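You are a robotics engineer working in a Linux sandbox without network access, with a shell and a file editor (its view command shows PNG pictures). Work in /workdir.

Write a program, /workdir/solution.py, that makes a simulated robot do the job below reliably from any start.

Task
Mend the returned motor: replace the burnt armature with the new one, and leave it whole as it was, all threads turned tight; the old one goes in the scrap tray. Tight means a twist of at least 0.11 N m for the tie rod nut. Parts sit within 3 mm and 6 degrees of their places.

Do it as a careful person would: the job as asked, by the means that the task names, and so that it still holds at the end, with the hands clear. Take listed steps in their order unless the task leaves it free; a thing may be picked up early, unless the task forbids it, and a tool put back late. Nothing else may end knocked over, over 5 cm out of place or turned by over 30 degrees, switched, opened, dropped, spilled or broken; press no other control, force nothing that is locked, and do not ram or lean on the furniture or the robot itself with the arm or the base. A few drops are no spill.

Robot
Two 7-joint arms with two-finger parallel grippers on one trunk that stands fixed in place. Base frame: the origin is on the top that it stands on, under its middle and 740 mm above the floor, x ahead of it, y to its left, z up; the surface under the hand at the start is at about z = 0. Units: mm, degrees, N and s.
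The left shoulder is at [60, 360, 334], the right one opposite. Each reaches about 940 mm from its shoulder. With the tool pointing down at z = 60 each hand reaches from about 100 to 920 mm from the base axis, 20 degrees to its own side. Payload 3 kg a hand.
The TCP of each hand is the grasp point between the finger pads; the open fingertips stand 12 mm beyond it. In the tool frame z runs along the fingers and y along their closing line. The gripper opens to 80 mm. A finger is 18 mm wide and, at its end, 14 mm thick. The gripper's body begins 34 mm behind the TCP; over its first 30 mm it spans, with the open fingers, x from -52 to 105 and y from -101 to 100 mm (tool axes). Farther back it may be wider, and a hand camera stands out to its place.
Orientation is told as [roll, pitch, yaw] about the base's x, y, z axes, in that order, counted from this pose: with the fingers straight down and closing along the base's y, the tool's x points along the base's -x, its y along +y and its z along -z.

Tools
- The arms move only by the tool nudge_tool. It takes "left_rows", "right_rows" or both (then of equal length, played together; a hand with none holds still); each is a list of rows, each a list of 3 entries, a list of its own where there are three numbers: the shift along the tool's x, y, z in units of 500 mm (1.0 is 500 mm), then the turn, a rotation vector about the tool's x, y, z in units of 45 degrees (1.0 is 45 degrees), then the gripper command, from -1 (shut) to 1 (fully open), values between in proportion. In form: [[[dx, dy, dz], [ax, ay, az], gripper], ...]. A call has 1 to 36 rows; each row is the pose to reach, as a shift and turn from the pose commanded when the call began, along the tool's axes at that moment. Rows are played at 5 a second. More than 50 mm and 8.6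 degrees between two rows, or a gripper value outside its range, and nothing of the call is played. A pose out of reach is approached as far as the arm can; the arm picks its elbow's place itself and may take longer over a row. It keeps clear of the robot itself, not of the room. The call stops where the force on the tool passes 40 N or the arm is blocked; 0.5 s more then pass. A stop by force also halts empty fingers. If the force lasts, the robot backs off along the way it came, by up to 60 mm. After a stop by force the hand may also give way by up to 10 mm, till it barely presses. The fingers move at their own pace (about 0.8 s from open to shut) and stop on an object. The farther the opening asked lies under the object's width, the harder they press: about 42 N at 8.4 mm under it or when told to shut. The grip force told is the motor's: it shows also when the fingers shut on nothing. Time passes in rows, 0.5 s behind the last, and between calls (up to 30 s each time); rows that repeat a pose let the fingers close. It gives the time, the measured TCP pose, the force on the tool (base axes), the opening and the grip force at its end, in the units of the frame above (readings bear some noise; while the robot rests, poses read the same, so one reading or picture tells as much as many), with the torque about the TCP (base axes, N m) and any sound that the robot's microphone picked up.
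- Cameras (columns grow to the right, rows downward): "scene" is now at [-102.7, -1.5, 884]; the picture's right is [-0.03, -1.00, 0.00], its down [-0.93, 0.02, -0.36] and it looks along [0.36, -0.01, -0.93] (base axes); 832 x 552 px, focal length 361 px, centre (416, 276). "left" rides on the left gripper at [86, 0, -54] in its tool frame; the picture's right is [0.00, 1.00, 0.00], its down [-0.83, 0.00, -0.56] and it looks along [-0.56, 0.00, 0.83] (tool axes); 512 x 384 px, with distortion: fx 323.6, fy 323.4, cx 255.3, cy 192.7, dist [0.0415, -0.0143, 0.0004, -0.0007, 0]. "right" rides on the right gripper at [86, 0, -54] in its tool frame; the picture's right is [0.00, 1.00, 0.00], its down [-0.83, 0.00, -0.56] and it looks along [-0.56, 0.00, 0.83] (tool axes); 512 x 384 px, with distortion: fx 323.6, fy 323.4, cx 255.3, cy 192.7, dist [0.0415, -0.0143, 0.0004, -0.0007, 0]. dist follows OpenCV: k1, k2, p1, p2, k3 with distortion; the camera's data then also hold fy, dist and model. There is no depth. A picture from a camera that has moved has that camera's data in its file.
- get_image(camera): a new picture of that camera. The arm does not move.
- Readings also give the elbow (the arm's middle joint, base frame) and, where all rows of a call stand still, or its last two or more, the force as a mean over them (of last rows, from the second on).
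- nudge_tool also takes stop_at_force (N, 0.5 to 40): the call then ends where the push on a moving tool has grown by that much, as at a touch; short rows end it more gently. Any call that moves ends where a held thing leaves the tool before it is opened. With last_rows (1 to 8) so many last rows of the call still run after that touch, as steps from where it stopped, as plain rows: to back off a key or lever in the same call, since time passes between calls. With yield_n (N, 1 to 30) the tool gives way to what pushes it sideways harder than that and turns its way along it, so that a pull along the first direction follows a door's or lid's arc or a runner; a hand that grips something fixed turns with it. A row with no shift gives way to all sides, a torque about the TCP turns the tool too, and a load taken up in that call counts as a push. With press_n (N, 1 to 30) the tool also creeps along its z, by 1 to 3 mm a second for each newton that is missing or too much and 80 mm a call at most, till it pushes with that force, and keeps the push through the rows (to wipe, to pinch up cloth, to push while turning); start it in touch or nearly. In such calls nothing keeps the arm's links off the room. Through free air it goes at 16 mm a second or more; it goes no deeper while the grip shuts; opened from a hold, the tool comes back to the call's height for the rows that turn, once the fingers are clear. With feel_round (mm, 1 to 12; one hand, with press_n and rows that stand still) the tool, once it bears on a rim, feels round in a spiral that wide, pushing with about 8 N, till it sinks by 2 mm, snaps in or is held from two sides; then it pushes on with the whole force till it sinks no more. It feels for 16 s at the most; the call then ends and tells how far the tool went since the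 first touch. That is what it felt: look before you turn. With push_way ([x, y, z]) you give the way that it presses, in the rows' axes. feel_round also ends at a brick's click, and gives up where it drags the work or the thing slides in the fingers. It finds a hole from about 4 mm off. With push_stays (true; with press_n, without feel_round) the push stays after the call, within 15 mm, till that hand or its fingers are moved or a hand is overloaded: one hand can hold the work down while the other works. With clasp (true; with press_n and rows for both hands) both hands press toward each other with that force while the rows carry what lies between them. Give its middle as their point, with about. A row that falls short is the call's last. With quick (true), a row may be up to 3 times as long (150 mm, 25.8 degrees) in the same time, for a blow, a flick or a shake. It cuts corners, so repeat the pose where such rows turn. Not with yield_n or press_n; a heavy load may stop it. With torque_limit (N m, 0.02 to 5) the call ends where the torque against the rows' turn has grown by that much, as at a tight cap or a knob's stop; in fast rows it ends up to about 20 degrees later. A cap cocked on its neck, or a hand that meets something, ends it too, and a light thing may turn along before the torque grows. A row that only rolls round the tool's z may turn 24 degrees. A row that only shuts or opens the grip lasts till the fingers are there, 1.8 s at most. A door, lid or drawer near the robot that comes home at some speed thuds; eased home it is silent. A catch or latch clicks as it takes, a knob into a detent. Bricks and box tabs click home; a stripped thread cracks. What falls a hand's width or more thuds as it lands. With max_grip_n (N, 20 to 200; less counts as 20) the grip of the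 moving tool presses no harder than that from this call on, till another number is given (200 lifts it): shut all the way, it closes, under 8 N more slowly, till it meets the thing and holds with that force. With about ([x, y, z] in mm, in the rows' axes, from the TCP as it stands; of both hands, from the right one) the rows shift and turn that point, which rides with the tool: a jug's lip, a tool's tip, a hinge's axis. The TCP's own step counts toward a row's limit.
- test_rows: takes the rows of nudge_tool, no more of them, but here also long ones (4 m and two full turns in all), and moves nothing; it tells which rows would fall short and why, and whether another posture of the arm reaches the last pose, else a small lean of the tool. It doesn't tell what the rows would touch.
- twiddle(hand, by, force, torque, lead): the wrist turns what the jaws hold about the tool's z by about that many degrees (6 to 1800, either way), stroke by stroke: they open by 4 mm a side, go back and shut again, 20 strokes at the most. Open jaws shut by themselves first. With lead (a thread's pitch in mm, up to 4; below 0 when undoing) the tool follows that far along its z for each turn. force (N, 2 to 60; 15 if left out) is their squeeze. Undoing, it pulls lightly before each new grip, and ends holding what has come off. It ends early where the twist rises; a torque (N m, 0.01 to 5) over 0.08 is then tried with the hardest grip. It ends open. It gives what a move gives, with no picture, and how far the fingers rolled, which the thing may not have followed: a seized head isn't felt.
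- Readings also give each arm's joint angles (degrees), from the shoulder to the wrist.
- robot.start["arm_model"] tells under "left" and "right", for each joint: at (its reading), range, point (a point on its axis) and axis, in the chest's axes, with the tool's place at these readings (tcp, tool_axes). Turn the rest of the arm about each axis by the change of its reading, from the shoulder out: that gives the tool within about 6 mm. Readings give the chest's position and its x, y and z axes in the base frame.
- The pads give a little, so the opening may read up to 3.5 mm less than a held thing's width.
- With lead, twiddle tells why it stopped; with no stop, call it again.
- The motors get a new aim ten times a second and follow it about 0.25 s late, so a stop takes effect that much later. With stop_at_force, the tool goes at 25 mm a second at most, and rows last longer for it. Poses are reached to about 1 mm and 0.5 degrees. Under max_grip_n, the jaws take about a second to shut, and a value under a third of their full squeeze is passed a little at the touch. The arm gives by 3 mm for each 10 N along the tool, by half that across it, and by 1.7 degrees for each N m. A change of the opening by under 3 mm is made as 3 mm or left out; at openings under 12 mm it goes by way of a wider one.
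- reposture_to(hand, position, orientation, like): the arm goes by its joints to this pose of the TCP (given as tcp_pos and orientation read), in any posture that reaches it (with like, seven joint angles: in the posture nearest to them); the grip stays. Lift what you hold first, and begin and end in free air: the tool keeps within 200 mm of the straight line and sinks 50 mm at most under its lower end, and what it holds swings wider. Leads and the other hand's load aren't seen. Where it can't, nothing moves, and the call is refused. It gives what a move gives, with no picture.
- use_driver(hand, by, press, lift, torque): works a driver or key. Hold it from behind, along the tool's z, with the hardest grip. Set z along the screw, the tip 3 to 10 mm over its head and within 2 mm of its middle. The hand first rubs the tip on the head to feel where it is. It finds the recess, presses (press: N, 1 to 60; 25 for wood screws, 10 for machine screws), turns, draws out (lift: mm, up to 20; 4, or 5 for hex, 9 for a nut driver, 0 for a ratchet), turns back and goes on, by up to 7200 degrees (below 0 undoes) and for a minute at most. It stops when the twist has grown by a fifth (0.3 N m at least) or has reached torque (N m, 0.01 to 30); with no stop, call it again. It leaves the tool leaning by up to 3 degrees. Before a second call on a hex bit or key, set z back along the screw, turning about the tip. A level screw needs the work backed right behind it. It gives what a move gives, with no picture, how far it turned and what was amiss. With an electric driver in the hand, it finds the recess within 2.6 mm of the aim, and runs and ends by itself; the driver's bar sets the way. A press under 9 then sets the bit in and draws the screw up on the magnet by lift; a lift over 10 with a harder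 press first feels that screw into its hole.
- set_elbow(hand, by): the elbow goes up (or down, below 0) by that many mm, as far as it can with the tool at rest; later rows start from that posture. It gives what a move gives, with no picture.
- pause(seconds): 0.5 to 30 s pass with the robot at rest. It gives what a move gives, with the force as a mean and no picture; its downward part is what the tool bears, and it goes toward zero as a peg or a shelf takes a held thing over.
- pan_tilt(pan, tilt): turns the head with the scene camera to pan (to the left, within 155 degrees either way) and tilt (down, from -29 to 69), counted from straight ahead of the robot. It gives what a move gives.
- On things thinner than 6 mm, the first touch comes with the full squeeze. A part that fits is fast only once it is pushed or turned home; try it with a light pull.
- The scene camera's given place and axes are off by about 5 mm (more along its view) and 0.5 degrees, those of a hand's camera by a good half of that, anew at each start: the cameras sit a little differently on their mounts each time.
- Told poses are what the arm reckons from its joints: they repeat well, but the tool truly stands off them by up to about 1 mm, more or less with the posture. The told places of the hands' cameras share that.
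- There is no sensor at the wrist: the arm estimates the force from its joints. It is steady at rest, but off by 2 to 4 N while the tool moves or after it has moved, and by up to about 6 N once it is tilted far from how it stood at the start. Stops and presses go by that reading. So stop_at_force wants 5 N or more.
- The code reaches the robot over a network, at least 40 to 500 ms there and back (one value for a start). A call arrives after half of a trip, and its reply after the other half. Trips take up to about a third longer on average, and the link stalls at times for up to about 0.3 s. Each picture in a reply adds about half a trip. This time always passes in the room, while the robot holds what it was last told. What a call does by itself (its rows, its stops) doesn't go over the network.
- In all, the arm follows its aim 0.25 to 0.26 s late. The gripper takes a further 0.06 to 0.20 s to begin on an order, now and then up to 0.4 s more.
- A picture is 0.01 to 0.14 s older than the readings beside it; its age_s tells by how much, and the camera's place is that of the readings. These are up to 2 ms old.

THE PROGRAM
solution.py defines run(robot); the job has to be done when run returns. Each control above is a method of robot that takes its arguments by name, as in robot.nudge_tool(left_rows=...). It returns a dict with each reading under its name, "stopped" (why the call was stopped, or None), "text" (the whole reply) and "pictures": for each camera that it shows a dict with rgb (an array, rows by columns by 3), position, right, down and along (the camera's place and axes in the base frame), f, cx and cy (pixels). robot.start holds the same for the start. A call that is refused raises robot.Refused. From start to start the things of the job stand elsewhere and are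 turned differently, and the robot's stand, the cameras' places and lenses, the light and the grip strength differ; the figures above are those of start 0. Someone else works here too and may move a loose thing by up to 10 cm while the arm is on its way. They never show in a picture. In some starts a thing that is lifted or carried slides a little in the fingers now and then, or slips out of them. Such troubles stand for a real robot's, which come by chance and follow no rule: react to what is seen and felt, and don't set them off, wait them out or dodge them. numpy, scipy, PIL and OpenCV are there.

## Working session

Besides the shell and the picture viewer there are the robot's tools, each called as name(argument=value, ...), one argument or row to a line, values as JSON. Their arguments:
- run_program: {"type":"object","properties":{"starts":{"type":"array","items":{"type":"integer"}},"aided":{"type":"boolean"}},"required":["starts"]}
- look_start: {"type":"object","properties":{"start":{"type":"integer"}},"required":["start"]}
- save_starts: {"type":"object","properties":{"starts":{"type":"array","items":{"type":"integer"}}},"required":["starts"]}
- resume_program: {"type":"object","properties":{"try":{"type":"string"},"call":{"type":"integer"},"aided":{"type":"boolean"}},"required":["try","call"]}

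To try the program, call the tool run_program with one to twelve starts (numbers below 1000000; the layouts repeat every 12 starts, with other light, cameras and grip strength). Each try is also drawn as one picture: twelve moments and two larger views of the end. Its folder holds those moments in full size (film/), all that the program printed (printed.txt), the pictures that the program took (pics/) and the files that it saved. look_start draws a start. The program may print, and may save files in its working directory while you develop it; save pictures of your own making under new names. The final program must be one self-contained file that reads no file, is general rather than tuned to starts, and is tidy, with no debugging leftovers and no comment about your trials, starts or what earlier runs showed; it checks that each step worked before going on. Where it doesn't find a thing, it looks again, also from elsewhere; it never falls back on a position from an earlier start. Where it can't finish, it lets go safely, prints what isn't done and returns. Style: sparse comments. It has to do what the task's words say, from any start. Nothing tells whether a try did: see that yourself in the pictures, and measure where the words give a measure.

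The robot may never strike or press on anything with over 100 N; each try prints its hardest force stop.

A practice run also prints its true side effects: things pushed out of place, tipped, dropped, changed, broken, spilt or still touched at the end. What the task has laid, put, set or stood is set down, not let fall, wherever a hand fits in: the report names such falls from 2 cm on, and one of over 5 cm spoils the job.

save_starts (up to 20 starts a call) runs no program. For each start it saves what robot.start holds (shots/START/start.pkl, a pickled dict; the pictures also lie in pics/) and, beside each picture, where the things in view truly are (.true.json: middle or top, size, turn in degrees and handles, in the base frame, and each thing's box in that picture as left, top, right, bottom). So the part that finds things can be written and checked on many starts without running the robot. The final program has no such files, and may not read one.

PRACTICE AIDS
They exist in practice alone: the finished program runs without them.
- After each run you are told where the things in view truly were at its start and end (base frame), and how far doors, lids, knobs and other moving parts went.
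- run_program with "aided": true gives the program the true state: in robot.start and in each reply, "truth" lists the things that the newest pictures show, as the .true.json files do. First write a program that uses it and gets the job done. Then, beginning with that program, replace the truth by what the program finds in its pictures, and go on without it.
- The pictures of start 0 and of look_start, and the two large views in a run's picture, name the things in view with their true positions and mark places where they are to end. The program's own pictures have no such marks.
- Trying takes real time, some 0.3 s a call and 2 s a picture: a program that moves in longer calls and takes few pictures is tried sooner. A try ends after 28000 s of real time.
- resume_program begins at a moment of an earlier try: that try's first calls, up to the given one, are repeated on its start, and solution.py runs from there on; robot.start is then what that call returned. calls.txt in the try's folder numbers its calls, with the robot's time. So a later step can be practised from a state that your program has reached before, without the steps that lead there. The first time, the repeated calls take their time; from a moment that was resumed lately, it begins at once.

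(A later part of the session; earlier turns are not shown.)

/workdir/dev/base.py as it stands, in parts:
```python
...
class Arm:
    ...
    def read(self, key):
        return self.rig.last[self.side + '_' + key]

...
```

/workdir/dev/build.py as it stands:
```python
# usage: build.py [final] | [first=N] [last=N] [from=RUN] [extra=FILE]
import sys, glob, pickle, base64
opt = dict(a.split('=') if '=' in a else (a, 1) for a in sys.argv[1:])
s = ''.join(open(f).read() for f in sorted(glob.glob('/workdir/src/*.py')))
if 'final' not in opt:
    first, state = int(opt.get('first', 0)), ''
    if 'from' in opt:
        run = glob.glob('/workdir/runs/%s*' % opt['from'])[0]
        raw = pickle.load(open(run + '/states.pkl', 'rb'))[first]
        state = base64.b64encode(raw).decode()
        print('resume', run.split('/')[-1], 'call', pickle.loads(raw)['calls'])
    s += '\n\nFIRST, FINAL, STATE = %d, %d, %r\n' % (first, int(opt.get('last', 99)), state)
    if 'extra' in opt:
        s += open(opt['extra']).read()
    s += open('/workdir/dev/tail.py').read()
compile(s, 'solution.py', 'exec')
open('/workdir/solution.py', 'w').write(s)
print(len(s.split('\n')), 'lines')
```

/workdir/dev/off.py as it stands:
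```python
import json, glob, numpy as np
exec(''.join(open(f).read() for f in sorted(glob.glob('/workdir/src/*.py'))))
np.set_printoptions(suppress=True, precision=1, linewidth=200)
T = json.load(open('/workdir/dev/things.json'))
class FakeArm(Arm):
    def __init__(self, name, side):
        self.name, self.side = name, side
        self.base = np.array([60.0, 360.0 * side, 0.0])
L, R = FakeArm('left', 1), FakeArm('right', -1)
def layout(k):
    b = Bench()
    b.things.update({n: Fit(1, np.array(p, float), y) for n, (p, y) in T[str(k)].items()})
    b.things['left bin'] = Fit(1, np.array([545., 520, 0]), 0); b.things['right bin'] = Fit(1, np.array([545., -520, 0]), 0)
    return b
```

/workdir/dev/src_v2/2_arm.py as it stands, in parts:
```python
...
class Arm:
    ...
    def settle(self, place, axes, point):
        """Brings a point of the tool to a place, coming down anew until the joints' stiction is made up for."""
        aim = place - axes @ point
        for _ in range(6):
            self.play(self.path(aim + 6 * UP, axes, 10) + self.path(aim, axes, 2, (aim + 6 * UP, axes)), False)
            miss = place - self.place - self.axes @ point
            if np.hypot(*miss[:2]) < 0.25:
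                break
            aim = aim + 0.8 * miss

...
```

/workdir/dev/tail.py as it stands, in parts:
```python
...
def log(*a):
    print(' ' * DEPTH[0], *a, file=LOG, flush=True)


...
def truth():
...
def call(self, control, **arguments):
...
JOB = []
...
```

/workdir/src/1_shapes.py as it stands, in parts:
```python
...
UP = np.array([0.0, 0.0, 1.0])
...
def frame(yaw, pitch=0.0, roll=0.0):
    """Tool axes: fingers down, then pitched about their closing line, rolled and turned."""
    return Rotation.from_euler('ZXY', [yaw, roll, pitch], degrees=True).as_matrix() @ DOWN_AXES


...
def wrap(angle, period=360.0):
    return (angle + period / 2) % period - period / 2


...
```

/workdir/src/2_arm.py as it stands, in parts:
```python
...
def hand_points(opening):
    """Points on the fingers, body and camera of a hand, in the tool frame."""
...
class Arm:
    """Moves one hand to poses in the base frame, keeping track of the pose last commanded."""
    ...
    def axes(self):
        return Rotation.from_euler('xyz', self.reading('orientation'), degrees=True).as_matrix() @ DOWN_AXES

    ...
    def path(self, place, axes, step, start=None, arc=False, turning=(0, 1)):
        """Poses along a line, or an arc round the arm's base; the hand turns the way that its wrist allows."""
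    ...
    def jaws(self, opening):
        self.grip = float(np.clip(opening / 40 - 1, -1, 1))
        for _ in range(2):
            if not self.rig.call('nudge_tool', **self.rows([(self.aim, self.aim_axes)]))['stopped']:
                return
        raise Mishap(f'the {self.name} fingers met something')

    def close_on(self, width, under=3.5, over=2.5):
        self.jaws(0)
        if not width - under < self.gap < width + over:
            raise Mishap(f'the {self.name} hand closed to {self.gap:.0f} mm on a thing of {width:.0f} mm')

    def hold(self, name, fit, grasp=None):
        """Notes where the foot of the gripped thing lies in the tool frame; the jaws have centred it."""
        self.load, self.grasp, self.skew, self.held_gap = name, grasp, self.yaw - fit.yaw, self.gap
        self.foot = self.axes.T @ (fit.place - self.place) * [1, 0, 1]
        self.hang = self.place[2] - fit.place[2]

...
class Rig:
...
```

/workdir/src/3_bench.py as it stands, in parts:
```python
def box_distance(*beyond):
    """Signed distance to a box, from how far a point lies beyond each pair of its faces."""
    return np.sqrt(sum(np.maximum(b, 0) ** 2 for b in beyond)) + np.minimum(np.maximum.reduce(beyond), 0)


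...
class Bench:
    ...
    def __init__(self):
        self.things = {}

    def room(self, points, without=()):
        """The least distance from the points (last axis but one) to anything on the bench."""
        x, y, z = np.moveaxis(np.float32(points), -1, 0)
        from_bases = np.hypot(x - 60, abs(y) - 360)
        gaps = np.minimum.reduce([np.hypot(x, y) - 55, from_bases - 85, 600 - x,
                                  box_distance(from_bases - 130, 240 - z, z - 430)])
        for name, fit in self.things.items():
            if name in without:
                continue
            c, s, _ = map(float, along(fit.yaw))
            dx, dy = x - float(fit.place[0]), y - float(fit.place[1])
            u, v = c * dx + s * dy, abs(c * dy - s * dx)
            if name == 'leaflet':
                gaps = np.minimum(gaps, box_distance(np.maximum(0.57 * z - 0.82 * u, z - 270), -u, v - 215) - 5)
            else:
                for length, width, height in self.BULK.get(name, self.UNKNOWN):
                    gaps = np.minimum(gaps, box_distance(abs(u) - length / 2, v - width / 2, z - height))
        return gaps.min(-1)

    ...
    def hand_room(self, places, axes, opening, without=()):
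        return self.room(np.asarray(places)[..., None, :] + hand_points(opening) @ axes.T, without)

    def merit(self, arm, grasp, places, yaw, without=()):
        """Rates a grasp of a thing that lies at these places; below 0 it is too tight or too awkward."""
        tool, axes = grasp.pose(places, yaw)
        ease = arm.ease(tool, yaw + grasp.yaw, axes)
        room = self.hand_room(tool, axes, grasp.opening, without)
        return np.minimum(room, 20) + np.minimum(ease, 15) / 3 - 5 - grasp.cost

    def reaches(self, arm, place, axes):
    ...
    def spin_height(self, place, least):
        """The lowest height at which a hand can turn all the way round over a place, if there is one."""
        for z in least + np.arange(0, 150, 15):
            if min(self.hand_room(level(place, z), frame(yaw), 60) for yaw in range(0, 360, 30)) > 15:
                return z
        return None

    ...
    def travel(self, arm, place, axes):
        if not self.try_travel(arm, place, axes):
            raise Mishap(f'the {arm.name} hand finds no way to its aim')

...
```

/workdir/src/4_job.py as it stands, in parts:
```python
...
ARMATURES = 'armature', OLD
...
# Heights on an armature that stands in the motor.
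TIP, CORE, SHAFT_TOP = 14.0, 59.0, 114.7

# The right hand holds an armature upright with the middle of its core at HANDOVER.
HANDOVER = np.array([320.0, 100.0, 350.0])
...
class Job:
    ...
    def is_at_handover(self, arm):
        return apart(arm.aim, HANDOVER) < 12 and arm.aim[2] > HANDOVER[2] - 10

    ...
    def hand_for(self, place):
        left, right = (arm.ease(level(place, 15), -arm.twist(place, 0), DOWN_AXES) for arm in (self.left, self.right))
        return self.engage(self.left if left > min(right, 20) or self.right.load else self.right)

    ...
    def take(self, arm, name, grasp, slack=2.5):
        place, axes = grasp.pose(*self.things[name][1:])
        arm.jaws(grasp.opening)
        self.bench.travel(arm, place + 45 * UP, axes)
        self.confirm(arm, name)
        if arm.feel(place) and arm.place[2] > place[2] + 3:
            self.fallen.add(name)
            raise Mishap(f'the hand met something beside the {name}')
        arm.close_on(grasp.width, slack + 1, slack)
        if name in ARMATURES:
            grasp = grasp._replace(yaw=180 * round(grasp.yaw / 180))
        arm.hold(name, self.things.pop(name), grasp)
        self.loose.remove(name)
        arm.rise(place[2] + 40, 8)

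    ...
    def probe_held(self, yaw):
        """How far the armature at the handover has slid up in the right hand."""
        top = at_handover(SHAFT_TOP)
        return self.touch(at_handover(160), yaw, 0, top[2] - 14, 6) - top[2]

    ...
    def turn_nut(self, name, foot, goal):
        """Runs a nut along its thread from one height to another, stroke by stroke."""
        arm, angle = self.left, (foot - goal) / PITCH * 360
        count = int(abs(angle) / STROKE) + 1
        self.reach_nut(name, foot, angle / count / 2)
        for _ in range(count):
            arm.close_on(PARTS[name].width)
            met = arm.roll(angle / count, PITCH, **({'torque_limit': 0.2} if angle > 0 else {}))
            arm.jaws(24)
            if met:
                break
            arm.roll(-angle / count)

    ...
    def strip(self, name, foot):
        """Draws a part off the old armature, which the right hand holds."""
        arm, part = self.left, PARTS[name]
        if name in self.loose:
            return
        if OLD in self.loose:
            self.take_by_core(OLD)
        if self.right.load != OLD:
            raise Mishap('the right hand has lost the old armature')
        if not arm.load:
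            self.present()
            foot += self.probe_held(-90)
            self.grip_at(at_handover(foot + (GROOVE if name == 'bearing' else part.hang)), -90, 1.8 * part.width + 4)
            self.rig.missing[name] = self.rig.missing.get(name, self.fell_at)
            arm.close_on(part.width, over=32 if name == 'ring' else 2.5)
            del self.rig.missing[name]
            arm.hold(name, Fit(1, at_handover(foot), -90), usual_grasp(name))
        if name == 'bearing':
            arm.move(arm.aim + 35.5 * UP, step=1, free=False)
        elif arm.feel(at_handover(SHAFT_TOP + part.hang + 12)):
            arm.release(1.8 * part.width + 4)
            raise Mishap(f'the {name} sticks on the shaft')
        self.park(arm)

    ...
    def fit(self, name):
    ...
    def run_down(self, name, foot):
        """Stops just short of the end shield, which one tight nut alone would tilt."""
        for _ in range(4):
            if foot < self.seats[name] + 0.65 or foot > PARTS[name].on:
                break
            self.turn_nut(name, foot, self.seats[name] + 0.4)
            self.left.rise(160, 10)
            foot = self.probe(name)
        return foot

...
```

```bash
cd /workdir && awk '/==== STEP/{s=$3} s==3' runs/038_start97/log.txt | head -30 | cut -c1-260; echo; head -40 runs/038_start98/log.txt | cut -c1-240
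```

```text
 ==== STEP 3 take off the second nut after call 109 t 224.0
 > take_off(second nut)
  > probe(second nut)
   > touch([ 209.89 -181.83  160.  ] -89.91 0 123.20 7.00)
       STOP #113 nudge_tool stopped in row 15 (left hand): the force on the tool changed by as much as was asked; the commanded pose now lies on the row's line, as far along as t
    L.feel([ 209.89 -181.83  135.3 ] 7.00 1.50) -> True | #113 t233 p[ 209.7 -182.2  141.8] ypr[-90.2   0.3  -0.1] e[0. 0. 0.] F[0.9 0.3 0.4] T-0.05 gap 0.0/32 j[ 53  21 -11  -7]
   < touch -> 129.70 
  < probe -> 115.70 
  > unscrew(second nut 115.70)
   > turn_nut(second nut 115.70 120.20)
    > reach_nut(second nut 115.70 -128.57)
     L.reposture([270. -60. 330.]) -> None | #118 t239 p[269.9 -59.8 330.1] ypr[-108.4   -0.2    0.3] e[0. 0. 0.] F[-0.9 -0.4 -0.4] T-0.15 gap 24.1/0 j[ 61   1   0 -45]
     !! reach_nut(second nut 115.70 -128.57) the left hand finds no way to its aim 
    !! turn_nut(second nut 115.70 120.20) the left hand finds no way to its aim 
   !! unscrew(second nut 115.70) the left hand finds no way to its aim 
  !! take_off(second nut) the left hand finds no way to its aim 
 > recover()
  > free_hands()
 ==== STEP 3 take off the second nut after call 120 t 242.1
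 > take_off(second nut)
  > probe(second nut)
   > touch([ 209.89 -181.83  160.  ] -89.91 0 123.20 7.00)
       STOP #124 nudge_tool stopped in row 15 (left hand): the force on the tool changed by as much as was asked; the commanded pose now lies on the row's line, as far along as t
    L.feel([ 209.89 -181.83  135.3 ] 7.00 1.50) -> True | #124 t250 p[ 209.5 -182.3  141.8] ypr[-89.8   0.3  -0.2] e[0. 0. 0.] F[0.3 0.8 1.8] T0.05 gap 0.0/34 j[ 66   8  -4 -12]
   < touch -> 129.70 
  < probe -> 115.70 
  > unscrew(second nut 115.70)
   > turn_nut(second nut 115.70 120.20)
    > reach_nut(second nut 115.70 -128.57)
     L.reposture([270. -60. 330.]) -> None | #129 t256 p[270.1 -59.7 329.9] ypr[-108.6    0.     0.1] e[0. 0. 0.] F[ 0.2  0.4 -1.1] T-0.07 gap 24.1/0 j[ 61   2   0 -45]

 ==== STEP 0 find the things after call 0 t 0.0
 > survey()
  R.reposture([  10. -920.  400.]) -> None | #4 t6 p[   9.5 -920.1  399.5] ypr[-50.2   0.    0.1] e[0. 0. 0.] F[1.9 0.9 0.5] T-0.07 gap 80.0/0 j[-85 -10   0 -45]
  L.reposture([ 10. 920. 400.]) -> None | #8 t15 p[  9.6 920.  399.6] ypr[50.  -0.1 -0.2] e[0. 0. 0.] F[-1.2 -0.7  0.4] T0.02 gap 80.0/0 j[-84 -10   0 -45]
  search(MOTOR [250.   0.   0.] 300) -> Fit(0.73 [ 208.3  -147.83    0.  ] 88.2) 
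  search(TRAY [250.   0.   0.] 420) -> Fit(0.94 [201.32 206.69   0.  ] 56.5) 
  search(ARMATURE [250.   0.   0.] 420) -> Fit(0.78 [ 326.16 -257.73    0.  ] 312.0) 
  L.reposture([400. 460. 380.]) -> None | #11 t19 p[400.2 459.6 380.3] ypr[-28.6  -0.1   0. ] e[0. 0. 0.] F[-0.3  0.1  0. ] T-0.06 gap 80.0/0 j[-17   0   0 -45]
  L.reposture([270. -60. 330.]) -> None | #12 t22 p[270.2 -60.1 330. ] ypr[-108.4    0.    -0.1] e[0. 0. 0.] F[-0.4 -1.1 -0.1] T-0.11 gap 80.0/0 j[ 61   1   0 -45]
  L.look() ->  | #15 t23 p[ 207.6 -148.2  299.9] ypr[-89.8  -0.    0.1] e[-0.48 -0.23 -0.06] F[0.2 0.6 0.7] T-0.01 gap 80.0/0 j[ 64   9   0 -16]
        truth motor housing [210.0, -150.0, 76.0] yaw -90.0 tilt 0
        truth new armature [332.0, -263.0, 15.0] yaw 130.0 tilt 90
        truth brush ring [210.0, -150.0, 82.0] yaw -90.0 tilt 0
        truth end shield [210.0, -150.0, 101.0] yaw -90.0 tilt 0
        truth tie rod nut [210.0, -119.0, 122.0] yaw -90.0 tilt 0
        truth tie rod nut [210.0, -181.0, 122.0] yaw -90.0 tilt 0
        truth burnt armature [210.0, -150.0, 64.0] yaw -90.0 tilt 0
        truth scrap tray [204.0, 197.0, 4.0] yaw -124.0 tilt None
  search(STAND [ 208.3  -147.83    0.  ] 300) -> Fit(0.93 [ 272.   -360.82    0.  ] 90.2) 
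  search(MOTOR [ 208.3  -147.83    0.  ] 40) -> Fit(0.73 [ 211.41 -152.54    0.  ] 89.9) 
  > calibrate(Fit(0.73 [ 211.41 -152.54    0.  ] 89.9))
   L.look() ->  | #18 t30 p[ 254.2 -188.5  214.3] ypr[-40.3  25.    0. ] e[ 0.09 -0.04  0.12] F[-1.4 -1.5  1.3] T-0.08 gap 80.0/0 j[63  4  9 23]
         truth rear bearing [210.0, -150.0, 106.0] yaw -90.0 tilt 0
         truth scrap tray [204.0, 197.0, 15.0] yaw -124.0 tilt 0
   locate(MOTOR Fit(0.73 [ 211.41 -152.54    0.  ] 89.9) 14) -> Fit(0.80 [ 212.04 -150.11    0.  ] 90.1) 
   locate(MOTOR Fit(0.80 [ 212.04 -150.11    0.  ] 90.1) 14) -> Fit(0.80 [ 212.04 -150.11    0.  ] 90.1) 
   !! calibrate(Fit(0.73 [ 211.41 -152.54    0.  ] 89.9)) the motor is not where it seemed to be 
  !! survey() the motor is not where it seemed to be 
 > recover()
  > free_hands()
 ==== STEP 0 find the things after call 20 t 32.7
 > survey()
  L.reposture([ 10. 920. 400.]) -> None | #25 t45 p[  9.8 920.1 399.7] ypr[50.2  0.   0.1] e[0. 0. 0.] F[ 0.7 -1.8 -0.9] T0.12 gap 80.0/0 j[-85  -9   0 -44]
  search(MOTOR [250.   0.   0.] 300) -> Fit(0.73 [ 208.23 -147.87    0.  ] 91.3) 
  search(TRAY [250.   0.   0.] 420) -> Fit(0.93 [201.38 206.74   0.  ] 56.5) 
  search(ARMATURE [250.   0.   0.] 420) -> Fit(0.79 [ 325.69 -258.16    0.  ] 312.2) 
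  L.reposture([400. 460. 380.]) -> None | #28 t50 p[400.1 459.6 379.8] ypr[-28.5   0.1   0.1] e[0. 0. 0.] F[-0.7  0.4 -0.2] T-0.16 gap 80.0/0 j[-17   0   0 -45]
  L.reposture([270. -60. 330.]) -> None | #29 t52 p[269.9 -60.3 330.1] ypr[-108.4   -0.1    0. ] e[0. 0. 0.] F[-0.1 -1.2  0.4] T0.15 gap 80.0/0 j[ 60   3   0 -45]
  L.look() ->  | #32 t54 p[ 207.9 -147.4  299.7] ypr[-89.8   0.2   0. ] e[-0.22  0.28 -0.11] F[-0.1  0.5 -1.1] T-0.10 gap 80.0/0 j[ 62  10   0 -16]
  search(STAND [ 208.23 -147.87    0.  ] 300) -> Fit(0.92 [ 271.42 -359.28    0.  ] 90.3) 
```

```bash
cd /workdir && python - <<'E'
import sys; sys.path.insert(0,'dev')
from off import *
b=layout(2)
for z in (160,185,230):
  for y in (-150,-181):
    print(z,y,[int(b.hand_room(np.array([210,y,z]),frame(yaw),24)) for yaw in range(0,360,30)])
p=np.array([210,-181,160.])+hand_points(24)@frame(-230).T
r=b.room(p[:,None]); i=r.argmin(); print(p[i],r[i])
print(hand_points(24)[-20:])
E
grep -n "Shortfall\|fell short" runs/035_start99/log.txt | head -5 | cut -c1-300
```

```text
160 -150 [17, 18, 18, 18, 15, 18, 17, 18, 18, 18, 15, 18]
160 -181 [-3, 0, 0, 7, -7, 0, -3, 18, 18, 7, -7, 0]
185 -150 [17, 23, 21, 33, 15, 25, 17, 43, 43, 37, 15, 25]
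185 -181 [-3, -3, -4, 7, -7, 0, -3, 39, 43, 7, -7, 0]
230 -150 [17, 23, 21, 33, 15, 25, 17, 54, 68, 37, 15, 25]
230 -181 [-3, -3, -4, 7, -7, 0, -3, 39, 44, 7, -7, 0]
[ 164.8 -284.2  260. ] -0.6997528
[[ 105.     0.   -40. ]
 [ 105.     0.   -80. ]
 [ 105.    25.   -40. ]
 [ 105.    25.   -80. ]
 [  60.     0.  -240. ]
 [  42.4   42.4 -240. ]
 [   0.    60.  -240. ]
 [ -42.4   42.4 -240. ]
 [ -60.     0.  -240. ]
 [ -42.4  -42.4 -240. ]
 [  -0.   -60.  -240. ]
 [  42.4  -42.4 -240. ]
 [  60.     0.  -160. ]
 [  42.4   42.4 -160. ]
 [   0.    60.  -160. ]
 [ -42.4   42.4 -160. ]
 [ -60.     0.  -160. ]
 [ -42.4  -42.4 -160. ]
 [  -0.   -60.  -160. ]
 [  42.4  -42.4 -160. ]]
124:     !! measure(R ARMATURE Fit(0.73 [ 324.01 -347.07    0.  ] 69.3) 14 False) the right hand fell short of its aim 
125:    !! find(armature) the right hand fell short of its aim 
126:   !! ready_spare() the right hand fell short of its aim 
127:  !! plan_bench() the right hand fell short of its aim 
150:     !! measure(R ARMATURE Fit(0.73 [ 324.01 -347.07    0.  ] 69.3) 14 False) the right hand fell short of its aim 
```

```bash
cd /workdir && awk '/==== STEP/{s=$3} s>=5 && s<=8' runs/038_start103/log.txt | grep -v "odd\|reaches\|reposture\|> \|STOP" | sed 's/ j\[.*//; s/  */ /g' | cut -c1-190 | head -70
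```

```text
 ==== STEP 5 take out the old armature after call 182 t 395.3
 ==== STEP 6 take off the bearing after call 204 t 451.7
 ==== STEP 7 take off the spacer after call 218 t 492.9
 ==== STEP 8 take off the ring after call 249 t 574.8
 !! strip(ring 73.50) the ring sticks on the shaft 
 ==== STEP 8 take off the ring after call 270 t 631.8
```

```bash
cd /workdir && awk '/==== STEP/{s=$3} s>=5 && s<=8' runs/038_start103/log.txt | grep "[LR]\.\(feel\|close_on\|release\)\|STEP\|probe_held ->\|truth \(burnt\|brush\)" | sed 's/ j\[.*//; s/  */ /g; s/ypr//; s/ T-\?0.[0-9]*//' | cut -c1-170
```

```text
 ==== STEP 5 take out the old armature after call 182 t 395.3
 L.feel([208.94 49.34 115.3 ] 7.00 1.50) -> True | #186 t408 p[209.3 48.9 121.4] [-90.7 -0.1 -0.1] e[0. 0. 0.] F[-1. 1.2 0.1] gap 7.9/0
 L.feel([208.94 49.34 107.8 ]) -> False | #191 t417 p[208.8 49.5 107.6] [-90.7 -0.1 -0.1] e[-0.14 0.16 -0.2 ] F[ 0.9 0.8 -0.2] gap 32.8/0
 L.close_on(19) -> None | #192 t419 p[209. 49.4 107.7] [-90.7 0.2 0. ] e[ 0.06 0.06 -0.1 ] F[0.4 1.1 0. ] gap 17.6/31
 R.feel([320. 98.19 349.15]) -> False | #203 t450 p[320. 98.4 349.3] [-90. 115. 0.2] e[0. 0.21 0.15] F[ 3.1 -1.6 -0.1] gap 51.8/0
 R.close_on(30) -> None | #204 t452 p[320.2 98.3 349.5] [-90. 115. -0.2] e[0.2 0.11 0.35] F[ 2.5 -1.1 -0.5] gap 29.2/32
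 ==== STEP 6 take off the bearing after call 204 t 451.7
 L.feel([ 328. -210. 13.1]) -> False | #216 t490 p[ 327.7 -209.8 13.7] [0.2 0.1 0.1] e[-0.3 0.2 0.6] F[-0.5 0.2 0.1] gap 17.6/31
 L.release(33.60) -> None | #217 t491 p[ 327.8 -209.8 12.7] [0.2 0.1 0.1] e[-0.2 0.2 -0.4] F[0. 0.6 0.7] gap 33.5/0
 ==== STEP 7 take off the spacer after call 218 t 492.9
 R.feel([320. 98.19 349.15]) -> False | #225 t518 p[319.9 98. 349.8] [-90. 115.1 0. ] e[-0.1 -0.19 0.65] F[ 3.1 -3.4 -1.5] gap 29.2/31
 L.feel([320. 100. 403.8] 6 1.50) -> True | #229 t527 p[320.4 99.1 413.5] [-90. 0.3 0.3] e[0. 0. 0.] F[-0.4 0.7 0.9] gap 0.0/24
 < probe_held -> -4.30 
 L.feel([320. 100. 395.2]) -> False | #234 t536 p[320.1 100.4 395.5] [-90. -0.2 -0.2] e[0.1 0.4 0.3] F[-1.3 0.3 1.5] gap 25.9/0
 L.close_on(12 over=2.50) -> None | #235 t537 p[319.9 100.5 395.5] [-90. -0.2 -0.3] e[-0.1 0.5 0.3] F[-2.2 0.4 1.8] gap 11.2/31
 L.feel([320. 100. 432.2]) -> False | #236 t542 p[320.1 100.2 432.2] [-89.9 -0.3 -0.2] e[0.1 0.2 0. ] F[ 0.3 0.9 -0.3] gap 11.2/31
 L.feel([ 316. -258. 13.1]) -> False | #247 t572 p[ 315.5 -258.7 14.7] [-60.1 -0.1 -0.2] e[-0.5 -0.7 1.6] F[-0.8 2.6 3.3] gap 10.8/31
 L.release(26.80) -> None | #248 t573 p[ 315.5 -257.7 12.7] [-60.1 -0.1 -0.2] e[-0.5 0.3 -0.4] F[-0.3 1. 0.1] gap 26.6/0
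 ==== STEP 8 take off the ring after call 249 t 574.8
 R.feel([320. 98.19 349.15]) -> False | #256 t600 p[319.7 98. 348.7] [-90.1 115. -0.2] e[-0.3 -0.19 -0.45] F[ 0.9 -1. -2.2] gap 29.2/31
 L.feel([320. 100. 403.8] 6 1.50) -> True | #260 t609 p[320. 99.6 412.1] [-90. -0.1 -0.1] e[0. 0. 0.] F[0.1 1.3 2. ] gap 0.0/24
 < probe_held -> -5.70 
 L.feel([320. 100. 372.8]) -> False | #265 t619 p[320.3 100. 372.4] [-90.1 -0.1 -0.1] e[ 0.3 0. -0.4] F[-0.5 1.1 0.1] gap 79.6/0
 L.close_on(44 over=32) -> None | #266 t624 p[319.7 99.9 372.8] [-90. 0. -0.3] e[-0.3 -0.1 0. ] F[-4. 1.3 1. ] gap 56.9/31
 L.feel([320. 100. 431.7]) -> True | #267 t626 p[319.5 100.4 374.9] [-89.9 -0.1 -0.2] e[0. 0. 0.] F[-0.3 0.4 -1. ] gap 56.9/31
 L.release(83.20) -> None | #268 t627 p[319.5 100.4 374.8] [-89.9 -0.1 -0.2] e[ 0. 0. -0.1] F[0.5 0.3 0.1] gap 79.9/0
 ==== STEP 8 take off the ring after call 270 t 631.8
 L.feel([320. 100. 403.8] 6 1.50) -> True | #274 t642 p[320.6 99.3 412.9] [-89.9 -0.1 0.3] e[0. 0. 0.] F[0.1 0.4 2.1] gap 0.0/24
 < probe_held -> -4.90 
 L.feel([320. 100. 373.6]) -> False | #279 t651 p[319.6 100.3 373.5] [-89.9 0.1 0.2] e[-0.4 0.3 -0.1] F[ 0.2 0.4 -0.5] gap 79.6/0
 L.close_on(44 over=32) -> None | #280 t653 p[320.2 100.4 373.8] [-89.9 0.1 0.1] e[0.2 0.4 0.2] F[-0.3 -0.3 1.1] gap 44.3/31
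 L.feel([320. 100. 431.7]) -> False | #281 t660 p[320.2 100.3 431.2] [-89.9 0.1 0.2] e[ 0.2 0.3 -0.5] F[ 0.3 0.5 -1.4] gap 44.3/30
 L.feel([460. 366. 13.1]) -> False | #292 t692 p[460.3 365.9 14.8] [59.6 -0.5 0.2] e[ 0.3 -0.1 1.7] F[-1.2 -0.8 3.8] gap 43.9/30
 L.release(59.90) -> None | #293 t693 p[460. 365.9 14.7] [59.5 -0.5 0.2] e[ 0. -0.1 1.6] F[-0.1 0.3 0.1] gap 59.8/0
```

```bash
cd /workdir && for r in 038_start101 038_start103 038_start107 038_start96; do echo == $r; grep -h "probe_held ->\|> probe(\|< probe ->" runs/$r/log.txt | sed 's/  */ /g; s/> probe(//; s/< probe ->//; s/< probe_held ->/HELD/' | tr '\n' ' '; echo; done; grep -h "R.feel" runs/038_start101/log.txt | sed 's/ j\[.*//; s/  */ /g; s/ypr//; s/ T-\?0.[0-9]*//' | cut -c1-170; ls runs/038_start103 runs/038_start103/pics | head -20; sed -n 225,236p runs/038_start103/calls.txt | cut -c1-200
```

```text
== 038_start101
 first nut)   115.20   second nut)   115.30   second nut)   115.20   shield)   88.20   bearing)   102.50   HELD -2.50   HELD -3.10   HELD 1.70   armature 7)   14.00   ring 7)   76.30   spacer 7)   94.30   bearing 30)   102.20   shield 7)   88.20   first nut 7)   119.40   first nut)   118.30   first nut)   117.10   first nut)   116.30   first nut)   116.20   second nut 7)   119.40   second nut)   115.70  
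== 038_start103
 first nut)   115.20   second nut)   115.10   shield)   88.10   bearing)   102.30   HELD -4.30   HELD -5.70   HELD -4.90   HELD 0.00   armature 7)   13.90   ring 7)   76.00   spacer 7)   94.10   bearing 30)   102.10   shield 7)   88.20   first nut 7)   119.60   first nut)   116.80   first nut)   115.90   first nut)   115.60   second nut 7)   119.50   second nut)   119.50   second nut)   117.40   second nut)   116.50   second nut)   115.40  
== 038_start107
 first nut)   115.20   second nut)   115.00   shield)   88.10   bearing)   102.10   HELD -1.20   HELD -1.70   HELD -0.10   armature 7)   14.10   ring 7)   76.10   spacer 7)   94.30   bearing 30)   102.10   shield 7)   88.20   first nut 7)   119.60   first nut)   115.70   second nut 7)   119.40   second nut)   115.50  
== 038_start96
 first nut)   115.00   second nut)   114.70   shield)   87.80   bearing)   101.80   HELD -0.40   HELD -1.40  
 R.feel([320. 98.19 349.15]) -> False | #234 t466 p[320. 98.1 348.9] [-89.9 115.2 0.2] e[ 0. -0.09 -0.25] F[0.3 3.9 2.7] gap 52.0/0
 R.feel([320. 98.19 349.15]) -> False | #258 t531 p[319.6 97.9 349.4] [-90. 115.2 0. ] e[-0.4 -0.29 0.25] F[-0.9 2.8 1.3] gap 29.2/29
 R.feel([320. 98.19 349.15]) -> False | #289 t605 p[320.1 98.1 348.7] [-90.3 115. 0. ] e[ 0.1 -0.09 -0.45] F[-0.4 3. 1.5] gap 29.2/29
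 R.feel([160.81 89.21 21. ]) -> True | #329 t695 p[160.4 89.6 23.4] [91.6 14. 0. ] e[0. 0. 0.] F[-0.8 -0.2 0.5] gap 29.2/30
 R.feel([317.08 -8.69 16.81]) -> False | #361 t765 p[317.1 -8.1 17.6] [-0. 25.1 0. ] e[0.02 0.59 0.79] F[1. 0.4 2.6] gap 45.6/0
 R.feel([320. 98.19 349.15]) -> False | #375 t800 p[319.6 98.4 350.1] [-90.1 114.9 -0.1] e[-0.4 0.21 0.95] F[0.8 3. 2.3] gap 29.2/29
 R.feel([315.77 188.12 13.5 ]) -> False | #533 t1118 p[316.3 188. 13.5] [59.9 -0.1 -0.1] e[ 0.53 -0.12 0. ] F[-0.3 0.3 1.1] gap 35.4/0
 R.feel([316. -42. 13.1]) -> False | #540 t1129 p[315.9 -42.2 13.3] [0.1 0.1 0.1] e[-0.1 -0.2 0.2] F[-0.4 -0.4 3.7] gap 17.3/29
runs/038_start103:
calls.txt
film
film.png
log.txt
pics
printed.txt
solution.py
states.pkl

runs/038_start103/pics:
000_left.json
000_left.png
000_right.json
000_right.png
000_scene.json
000_scene.png
013_scene.json
013_scene.png
019_left.json
225 517.7 s nudge_tool
226 518.0 s test_rows
227 519.0 s nudge_tool
228 520.4 s nudge_tool
229 527.0 s nudge_tool
230 528.6 s nudge_tool
231 530.0 s nudge_tool
232 530.3 s test_rows
233 531.3 s nudge_tool
234 535.7 s nudge_tool
235 536.9 s nudge_tool
236 541.5 s nudge_tool
```

```bash
cd /workdir && awk '/==== STEP/{s=$3} s>=15 && s<=17' runs/038_start101/log.txt | grep "[LR]\.\(roll\|twiddle\)\|STEP\|probe ->\|TWIDDLE\|STOP.*torq" | grep -v "roll(-" | sed 's/ j\[.*//; s/  */ /g; s/ypr//; s/p\[[^]]*\]//; s/e\[[^]]*\]//' | cut -c1-230 | head -60
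```

```text
 ==== STEP 15 fit the first nut after call 615 t 1278.5
 < probe -> 119.40 
 L.roll(244.29 0.70 torque_limit=0.20) -> False | #656 t1346  [120.4 0. -0.1]  F[-0.3 0.8 -0.9] T0.06 gap 14.3/29
 L.roll(244.29 0.70 torque_limit=0.20) -> False | #660 t1355  [120.4 0.2 -0.1]  F[-1.8 -0.5 -0.5] T0.10 gap 14.3/29
 STOP #664 nudge_tool stopped in row 8 (left hand): the torque grew by the amount asked; the commanded pose is now the measured one
 L.roll(244.29 0.70 torque_limit=0.20) -> True | #664 t1363  [-143.2 0.1 0. ]  F[-2.4 -1.1 -0.5] T0.11 gap 13.9/29
 < probe -> 118.30 
 L.roll(231.43 0.70 torque_limit=0.20) -> False | #677 t1386  [126.4 -0.1 -0.1]  F[-0.4 -1.2 0.5] T0.23 gap 13.9/29
 L.roll(231.43 0.70 torque_limit=0.20) -> False | #681 t1394  [126.8 -0.1 -0.1]  F[-0.9 0.9 -0.5] T0.04 gap 14.3/29
 STOP #685 nudge_tool stopped in row 5 (left hand): the torque grew by the amount asked; the commanded pose is now the measured one
 L.roll(231.43 0.70 torque_limit=0.20) -> True | #685 t1401  [-71.8 0.3 0. ]  F[-0.2 -0.3 -0.5] T0.00 gap 13.9/29
 < probe -> 117.10 
 L.roll(257.14 0.70 torque_limit=0.20) -> False | #698 t1425  [113.9 -0.1 0.2]  F[ 0.8 -1.8 0.9] T-0.04 gap 13.9/29
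 STOP #702 nudge_tool stopped in row 7 (left hand): the torque grew by the amount asked; the commanded pose is now the measured one
 L.roll(257.14 0.70 torque_limit=0.20) -> True | #702 t1433  [-110.7 -0.1 -0.1]  F[ 1.4 -0.7 -0.9] T0.14 gap 14.3/29
 < probe -> 116.30 
 STOP #715 nudge_tool stopped in row 3 (left hand): the torque grew by the amount asked; the commanded pose is now the measured one
 L.roll(180.00 0.70 torque_limit=0.20) -> True | #715 t1453  [-48.4 -0.2 -0.1]  F[-1.2 -0.7 1.7] T0.18 gap 14.3/29
 < probe -> 116.20 
 ==== STEP 16 fit the second nut after call 722 t 1463.2
 < probe -> 119.40 
 L.roll(237.86 0.70 torque_limit=0.20) -> False | #761 t1531  [121.7 -0.2 0.3]  F[-2.5 -2.3 0.3] T0.12 gap 13.9/29
 L.roll(237.86 0.70 torque_limit=0.20) -> False | #765 t1539  [121.6 -0.2 -0.1]  F[-2.7 0.7 1. ] T0.11 gap 14.3/29
 L.roll(237.86 0.70 torque_limit=0.20) -> False | #769 t1546  [121.7 -0.1 0. ]  F[-3. -1.1 1.1] T0.08 gap 13.9/29
 L.roll(237.86 0.70 torque_limit=0.20) -> False | #773 t1555  [122. 0.1 0.3]  F[-2.9 -0.6 0.7] T-0.07 gap 14.3/29
 L.roll(237.86 0.70 torque_limit=0.20) -> False | #777 t1563  [121.8 0.2 0.3]  F[-4.5 -0.4 1.5] T0.00 gap 14.3/28
 L.roll(237.86 0.70 torque_limit=0.20) -> False | #781 t1571  [121.7 0. 0. ]  F[-3.4 0.9 -0.8] T-0.03 gap 13.9/29
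 L.roll(237.86 0.70 torque_limit=0.20) -> False | #785 t1580  [121.8 -0.1 0.2]  F[-3.5 1. 2. ] T0.02 gap 14.3/29
 L.roll(237.86 0.70 torque_limit=0.20) -> False | #789 t1588  [121.8 -0.2 0. ]  F[-2.1 0.9 1.8] T0.18 gap 13.9/29
 < probe -> 115.70 
 ==== STEP 17 tighten the nuts after call 800 t 1605.0
 TWIDDLE fingers rolled: 130.0 / strokes: 2
 L.twiddle(by=130 lead=0.70 force=40 torque=0.18) -> ( 130.00) | #805 t1622  [-147.6 -0. 0.1]  F[-1. -0.4 0.2] T-0.04 gap 24.5/0
 TWIDDLE fingers rolled: 130.0 / strokes: 2
 L.twiddle(by=130 lead=0.70 force=40 torque=0.18) -> ( 130.00) | #811 t1640  [-149.3 -0. -0.2]  F[-1.8 -1.3 -1.3] T0.00 gap 23.1/0
 TWIDDLE fingers rolled: 130.0 / strokes: 2
 L.twiddle(by=130 lead=0.70 force=40 torque=0.18) -> ( 130.00) | #818 t1662  [-147.2 0.2 0.1]  F[-2.2 -2.2 0.2] T-0.16 gap 23.1/0
 TWIDDLE fingers rolled: 130.0 / strokes: 2
 L.twiddle(by=130 lead=0.70 force=40 torque=0.18) -> ( 130.00) | #824 t1679  [-149.8 0. -0.2]  F[-1.8 -0.9 1.3] T0.11 gap 24.1/0
 TWIDDLE fingers rolled: 130.0 / strokes: 2
 L.twiddle(by=130 lead=0.70 force=40 torque=0.18) -> ( 130.00) | #831 t1702  [-147.4 -0.1 -0.1]  F[-2.5 -1.7 -1. ] T-0.06 gap 24.5/0
 TWIDDLE fingers rolled: 54.0 / strokes: 2 / stopped: the twist at the wrist rose to the torque asked for
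 STOP #837 twiddle the twist at the wrist rose to the torque asked for
 L.twiddle(by=130 lead=0.70 force=40 torque=0.18) -> (the twist at the wrist rose to the torque asked for 54.00) | #837 t1727  [-39.3 0. 0. ]  F[-1.8 -0.3 -1.4] T-0.02 gap 24.1/0
 TWIDDLE fingers rolled: 130.0 / strokes: 2
 L.twiddle(by=130 lead=0.70 force=40 torque=0.18) -> ( 130.00) | #843 t1742  [-147.2 0.2 0. ]  F[-1.6 -1.4 0.5] T-0.02 gap 24.1/0
 TWIDDLE fingers rolled: 18.0 / strokes: 2 / stopped: the twist at the wrist rose to the torque asked for
 STOP #849 twiddle the twist at the wrist rose to the torque asked for
 L.twiddle(by=130 lead=0.70 force=40 torque=0.18) -> (the twist at the wrist rose to the torque asked for 18.00) | #849 t1765  [-40.5 0.2 0. ]  F[-1. 0.1 -0.8] T0.04 gap 24.1/0
 TWIDDLE fingers rolled: 130.0 / strokes: 2
 L.twiddle(by=130 lead=0.70 force=40 torque=0.18) -> ( 130.00) | #855 t1782  [-147.5 -0.2 -0.2]  F[-1.3 -1.6 -0.4] T0.14 gap 24.1/0
 TWIDDLE fingers rolled: 22.0 / strokes: 2 / stopped: the twist at the wrist rose to the torque asked for
 STOP #861 twiddle the twist at the wrist rose to the torque asked for
 L.twiddle(by=130 lead=0.70 force=40 torque=0.18) -> (the twist at the wrist rose to the torque asked for 22.00) | #861 t1804  [-41.7 -0.2 0.1]  F[-0.8 -0.3 0.5] T0.14 gap 24.1/0
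 TWIDDLE fingers rolled: 18.0 / strokes: 2 / stopped: the twist at the wrist rose to the torque asked for
 STOP #867 twiddle the twist at the wrist rose to the torque asked for
 L.twiddle(by=130 lead=0.70 force=40 torque=0.14) -> (the twist at the wrist rose to the torque asked for 18.00) | #867 t1824  [-39.5 0. 0.1]  F[-0.4 -1.2 0. ] T0.10 gap 24.1/0
```

```bash
cd /workdir && for f in runs/03[05]*/log.txt runs/038*/log.txt runs/029*/log.txt; do grep -m12 "^ *!! [A-Za-z._]*(.*slipped out" $f | awk -v f=$(basename $(dirname $f)) '{k=$0; sub(/.*the ([a-z ]*) slipped/,"",k); if (NR==1 || index($0,"|")) print f, $0}' | sed 's/  */ /g; s/ypr.*//' | cut -c1-170; done; grep -h "slipped" runs/03[058]*/printed.txt | sort | uniq -c; grep -l "slipped" runs/03[058]*/printed.txt
```

```text
030_start2 !! L.feel([320. 100. 429.7]) the ring slipped out of the left hand | #243 t532 p[319.9 100. 406.4] 
030_start2 !! L.feel([ 209.98 -149.82 89.6 ] 6 1.50) the ring slipped out of the left hand | #467 t995 p[ 210.6 -149.7 100.3] 
035_start100 !! lower_onto(second nut) the second nut slipped out of the left hand 
035_start102 !! set_down(L Fit(17.86 [280. 6. 0.] 330.0) Grasp([ 0. 0. 24.22] [ 30. 56. 180. 0. 12. 6.5])) the armature slipped out of the left hand 
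035_start103 !! set_down(L Fit(15.14 [ 172. -102. 0.] 120.0) Grasp([ 0. 0. 22.] [45. 61. 0. 0. 0. 0.])) the shield slipped out of the left hand 
035_start103 !! L.reposture([270. -60. 330.]) the ring slipped out of the left hand | #558 t1241 p[ 304.6 -132.5 285.5] 
035_start105 !! strip(bearing 102) the bearing slipped out of the left hand 
038_start107 !! take(R armature Grasp([-0.85 0. 16.81] [ 30. 46. 180. 25. 0. 0.])) the armature slipped out of the right hand 
029_start0 !! turn_sideways() it slipped out of the right hand 
      1 Trouble at "fit the ring": the ring slipped out of the left hand
      1 Trouble at "take off the brush ring": the ring slipped out of the left hand
      2 Trouble at "take the new armature": the armature slipped out of the right hand
      2 Trouble in "fit the armature": the armature slipped out of the right hand
      1 Trouble in "fit the ring": the ring slipped out of the left hand
      1 Trouble in "fit the second nut": the second nut slipped out of the left hand
      1 Trouble in "lay the new armature ready": the armature slipped out of the left hand
      2 Trouble in "take off the bearing": the bearing slipped out of the left hand
      1 Trouble in "take off the shield": the shield slipped out of the left hand
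runs/030_start2/printed.txt
runs/035_start100/printed.txt
runs/035_start102/printed.txt
runs/035_start103/printed.txt
runs/035_start105/printed.txt
runs/038_start107/printed.txt
```

```bash
cd /workdir && for f in runs/03[058]*/log.txt; do grep "STOP.*left the tool\|STOP.*slip" $f | sed "s/^ */$(basename $(dirname $f)) /" | cut -c1-200; done; cat runs/038_start101/printed.txt
```

```text
030_start2 STOP #243 nudge_tool stopped in row 15 (left hand): the held thing left the tool; the commanded pose is now the measured one
030_start2 STOP #316 nudge_tool stopped in row 5 (right hand): the held thing left the tool; the commanded pose is now the measured one
030_start2 STOP #350 nudge_tool stopped in row 1 (right hand): the held thing left the tool; the commanded pose is now the measured one
030_start2 STOP #467 nudge_tool stopped in row 30 (left hand): the held thing left the tool; the commanded pose is now the measured one
Trouble in "lay the new armature ready": the armature seems to have moved
Trouble in "take off the second nut": the left hand finds no way to its aim
Trouble in "take out the old armature": the right hand closed to 43 mm on a thing of 30 mm
The motor is mended and the burnt armature is in the scrap tray.
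```

```bash
cd /workdir && python - <<'E'
import re
def sub(f, a, b):
    s = open(f).read(); assert s.count(a) == 1, (f, a, s.count(a)); open(f, 'w').write(s.replace(a, b))
B, J, A = 'src/3_bench.py', 'src/4_job.py', 'src/2_arm.py'
sub(B, """        from_bases = np.hypot(x - 60, abs(y) - 360)
        gaps = np.minimum.reduce([np.hypot(x, y) - 55, from_bases - 85, 600 - x,
                                  box_distance(from_bases - 130, 240 - z, z - 430)])
""", """        shoulders = np.hypot(np.hypot(np.maximum(abs(x - 60) - 70, 0), abs(y) - 360), z - 334) - 62
        gaps = np.minimum.reduce([np.hypot(x, y) - 55, np.hypot(x - 60, abs(y) - 360) - 85, shoulders, 600 - x])
""")
sub(B, """        self.things = {}

""", """        self.things = {}
        self.failed = []  # poses at which a grasp has gone wrong

""")
sub(B, """        return np.minimum(room, 20) + np.minimum(ease, 15) / 3 - 5 - grasp.cost
""", """        failures = sum(np.linalg.norm(tool - place, axis=-1) < 10
                       for place, other in self.failed if np.trace(axes.T @ other) > 2.95)
        return np.minimum(room, 20) + np.minimum(ease / 3, 3 + np.minimum(ease, 30) / 15) - 5 - grasp.cost - 15 * failures
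""")
sub(J, "left > min(right, 20)", "left > min(right, 12)")
sub(J, """        arm.jaws(grasp.opening)
        self.bench.travel(arm, place + 45 * UP, axes)
""", """        self.bench.failed.append((place, axes))
        arm.jaws(grasp.opening)
        self.bench.travel(arm, place + 45 * UP, axes)
""")
sub(J, """        arm.close_on(grasp.width, slack + 1, slack)
        if name in ARMATURES:
            grasp = grasp._replace(yaw=180 * round(grasp.yaw / 180))
        arm.hold(name, self.things.pop(name), grasp)
""", """        skew = wrap(grasp.yaw, 180) * (name in ARMATURES)
        arm.close_on(grasp.width, slack + 1, slack + 0.5 * abs(skew))
        self.bench.failed.pop()
        arm.hold(name, self.things.pop(name), grasp._replace(yaw=grasp.yaw - skew))
""")
sub(A, """        self.load, self.grasp, self.skew, self.held_gap = name, grasp, self.yaw - fit.yaw, self.gap
""", """        self.load, self.grasp, self.skew = name, grasp, self.yaw - fit.yaw
        self.held_gap = min(self.gap, grasp.width) if grasp else self.gap
""")
sub(J, "{'torque_limit': 0.2}", "{'torque_limit': 0.3}")
sub(J, """        for _ in range(4):
            if foot < self.seats""", """        for _ in range(6):
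            if foot < self.seats""")
sub(J, "            foot += self.probe_held(-90)\n", "            foot = max(foot + self.probe_held(-90) + 1, FINGER_TOP)\n")
sub(J, "TIP, CORE, SHAFT_TOP = 14.0, 59.0, 114.7\n", "TIP, CORE, SHAFT_TOP = 14.0, 59.0, 114.7\nFINGER_TOP = 72.5  # of the right hand, when it holds the core\n")
E
python - <<'E'
import sys; sys.path.insert(0,'/workdir/dev')
from off import *
for k in (0,2,4,7):
  b=layout(k); m=b.things['motor'].place
  print(k,[min(int(b.hand_room(m+[0,y,160],frame(yaw),24)) for yaw in range(0,360,30)) for y in (-31,0,31)], b.spin_height(m,185), b.spin_height(m+[0,-31,0],178))
E
```

```text
0 [18, 18, 18] 185 178
2 [18, 18, 18] 185 178
4 [18, 18, 18] 185 178
7 [18, 18, 18] 185 178
```

```bash
cd /workdir && cat > dev/x_drop.py <<'E'

# ---- dev: practice drops ----
DROP_P, DROP_MAX, DROP_SEED, DROP_ONLY = 0.3, 5, 1, None
class Dropper:
    def __init__(self, robot):
        self.robot, self.count, self.fuse = robot, 0, {}
        self.rng = np.random.default_rng(int(abs(robot.start['left_tcp_pos'][0]) * 100) + DROP_SEED)
    def __getattr__(self, k):
        return getattr(self.robot, k)
    def nudge_tool(self, **a):
        job = JOB[0]
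        for arm in (job.left, job.right):
            rows = a.get(arm.name + '_rows')
            if rows and arm.load and arm.name in self.fuse and self.fuse[arm.name][1] == arm.load:
                n, name, at = self.fuse[arm.name]
                if n < len(rows) and not (job.left.load == 'bearing' and job.is_at_handover(job.right) and arm is job.left and arm.aim[2] < 420):
                    n = max(n, 0)
                    del self.fuse[arm.name]
                    self.count += 1
                    g = min((arm.gap + 7) / 40 - 1, 1)
                    k = min(n + 1, len(rows) - 1)
                    rows = rows[:min(n, 31)] + [rows[min(n, 31)][:2] + [g]] + [rows[min(k, 32)][:2] + [g]] * 2 + [rows[min(k, 32)][:2] + [-1.0]]
                    r = dict(self.robot.nudge_tool(**{arm.name + '_rows': rows}))
                    r['stopped'] = 'the held thing left the tool (DROP)'
                    log('#### DROP', name, arm.name, np.round(r[arm.name + '_tcp_pos']), 'gap', r[arm.name + '_finger_gap'])
                    print('DROP', name, np.round(r[arm.name + '_tcp_pos']).astype(int))
                    return r
                self.fuse[arm.name][0] -= len(rows)
        return self.robot.nudge_tool(**a)
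_rig_init, _hold = Rig.__init__, Arm.hold
def rig_init(self, robot):
    _rig_init(self, Dropper(robot))
def hold(self, name, fit, grasp=None):
    _hold(self, name, fit, grasp)
    d = self.rig.robot
    d.fuse.pop(self.name, None)
    if d.count < DROP_MAX and d.rng.random() < DROP_P and (not DROP_ONLY or any(k in name for k in DROP_ONLY)):
        d.fuse[self.name] = [int(d.rng.integers(4, 55)), name, self.place]
Rig.__init__, Arm.hold = rig_init, hold
_probe_held = Job.probe_held
def probe_held(self, yaw):
    r = _probe_held(self, yaw)
    self.rig.call('get_image', camera='right'); truth(); log('R at', self.right.place, self.right.aim)
    return r
Job.probe_held = probe_held
E
python dev/build.py extra=dev/x_drop.py
```

```text
1621 lines
```

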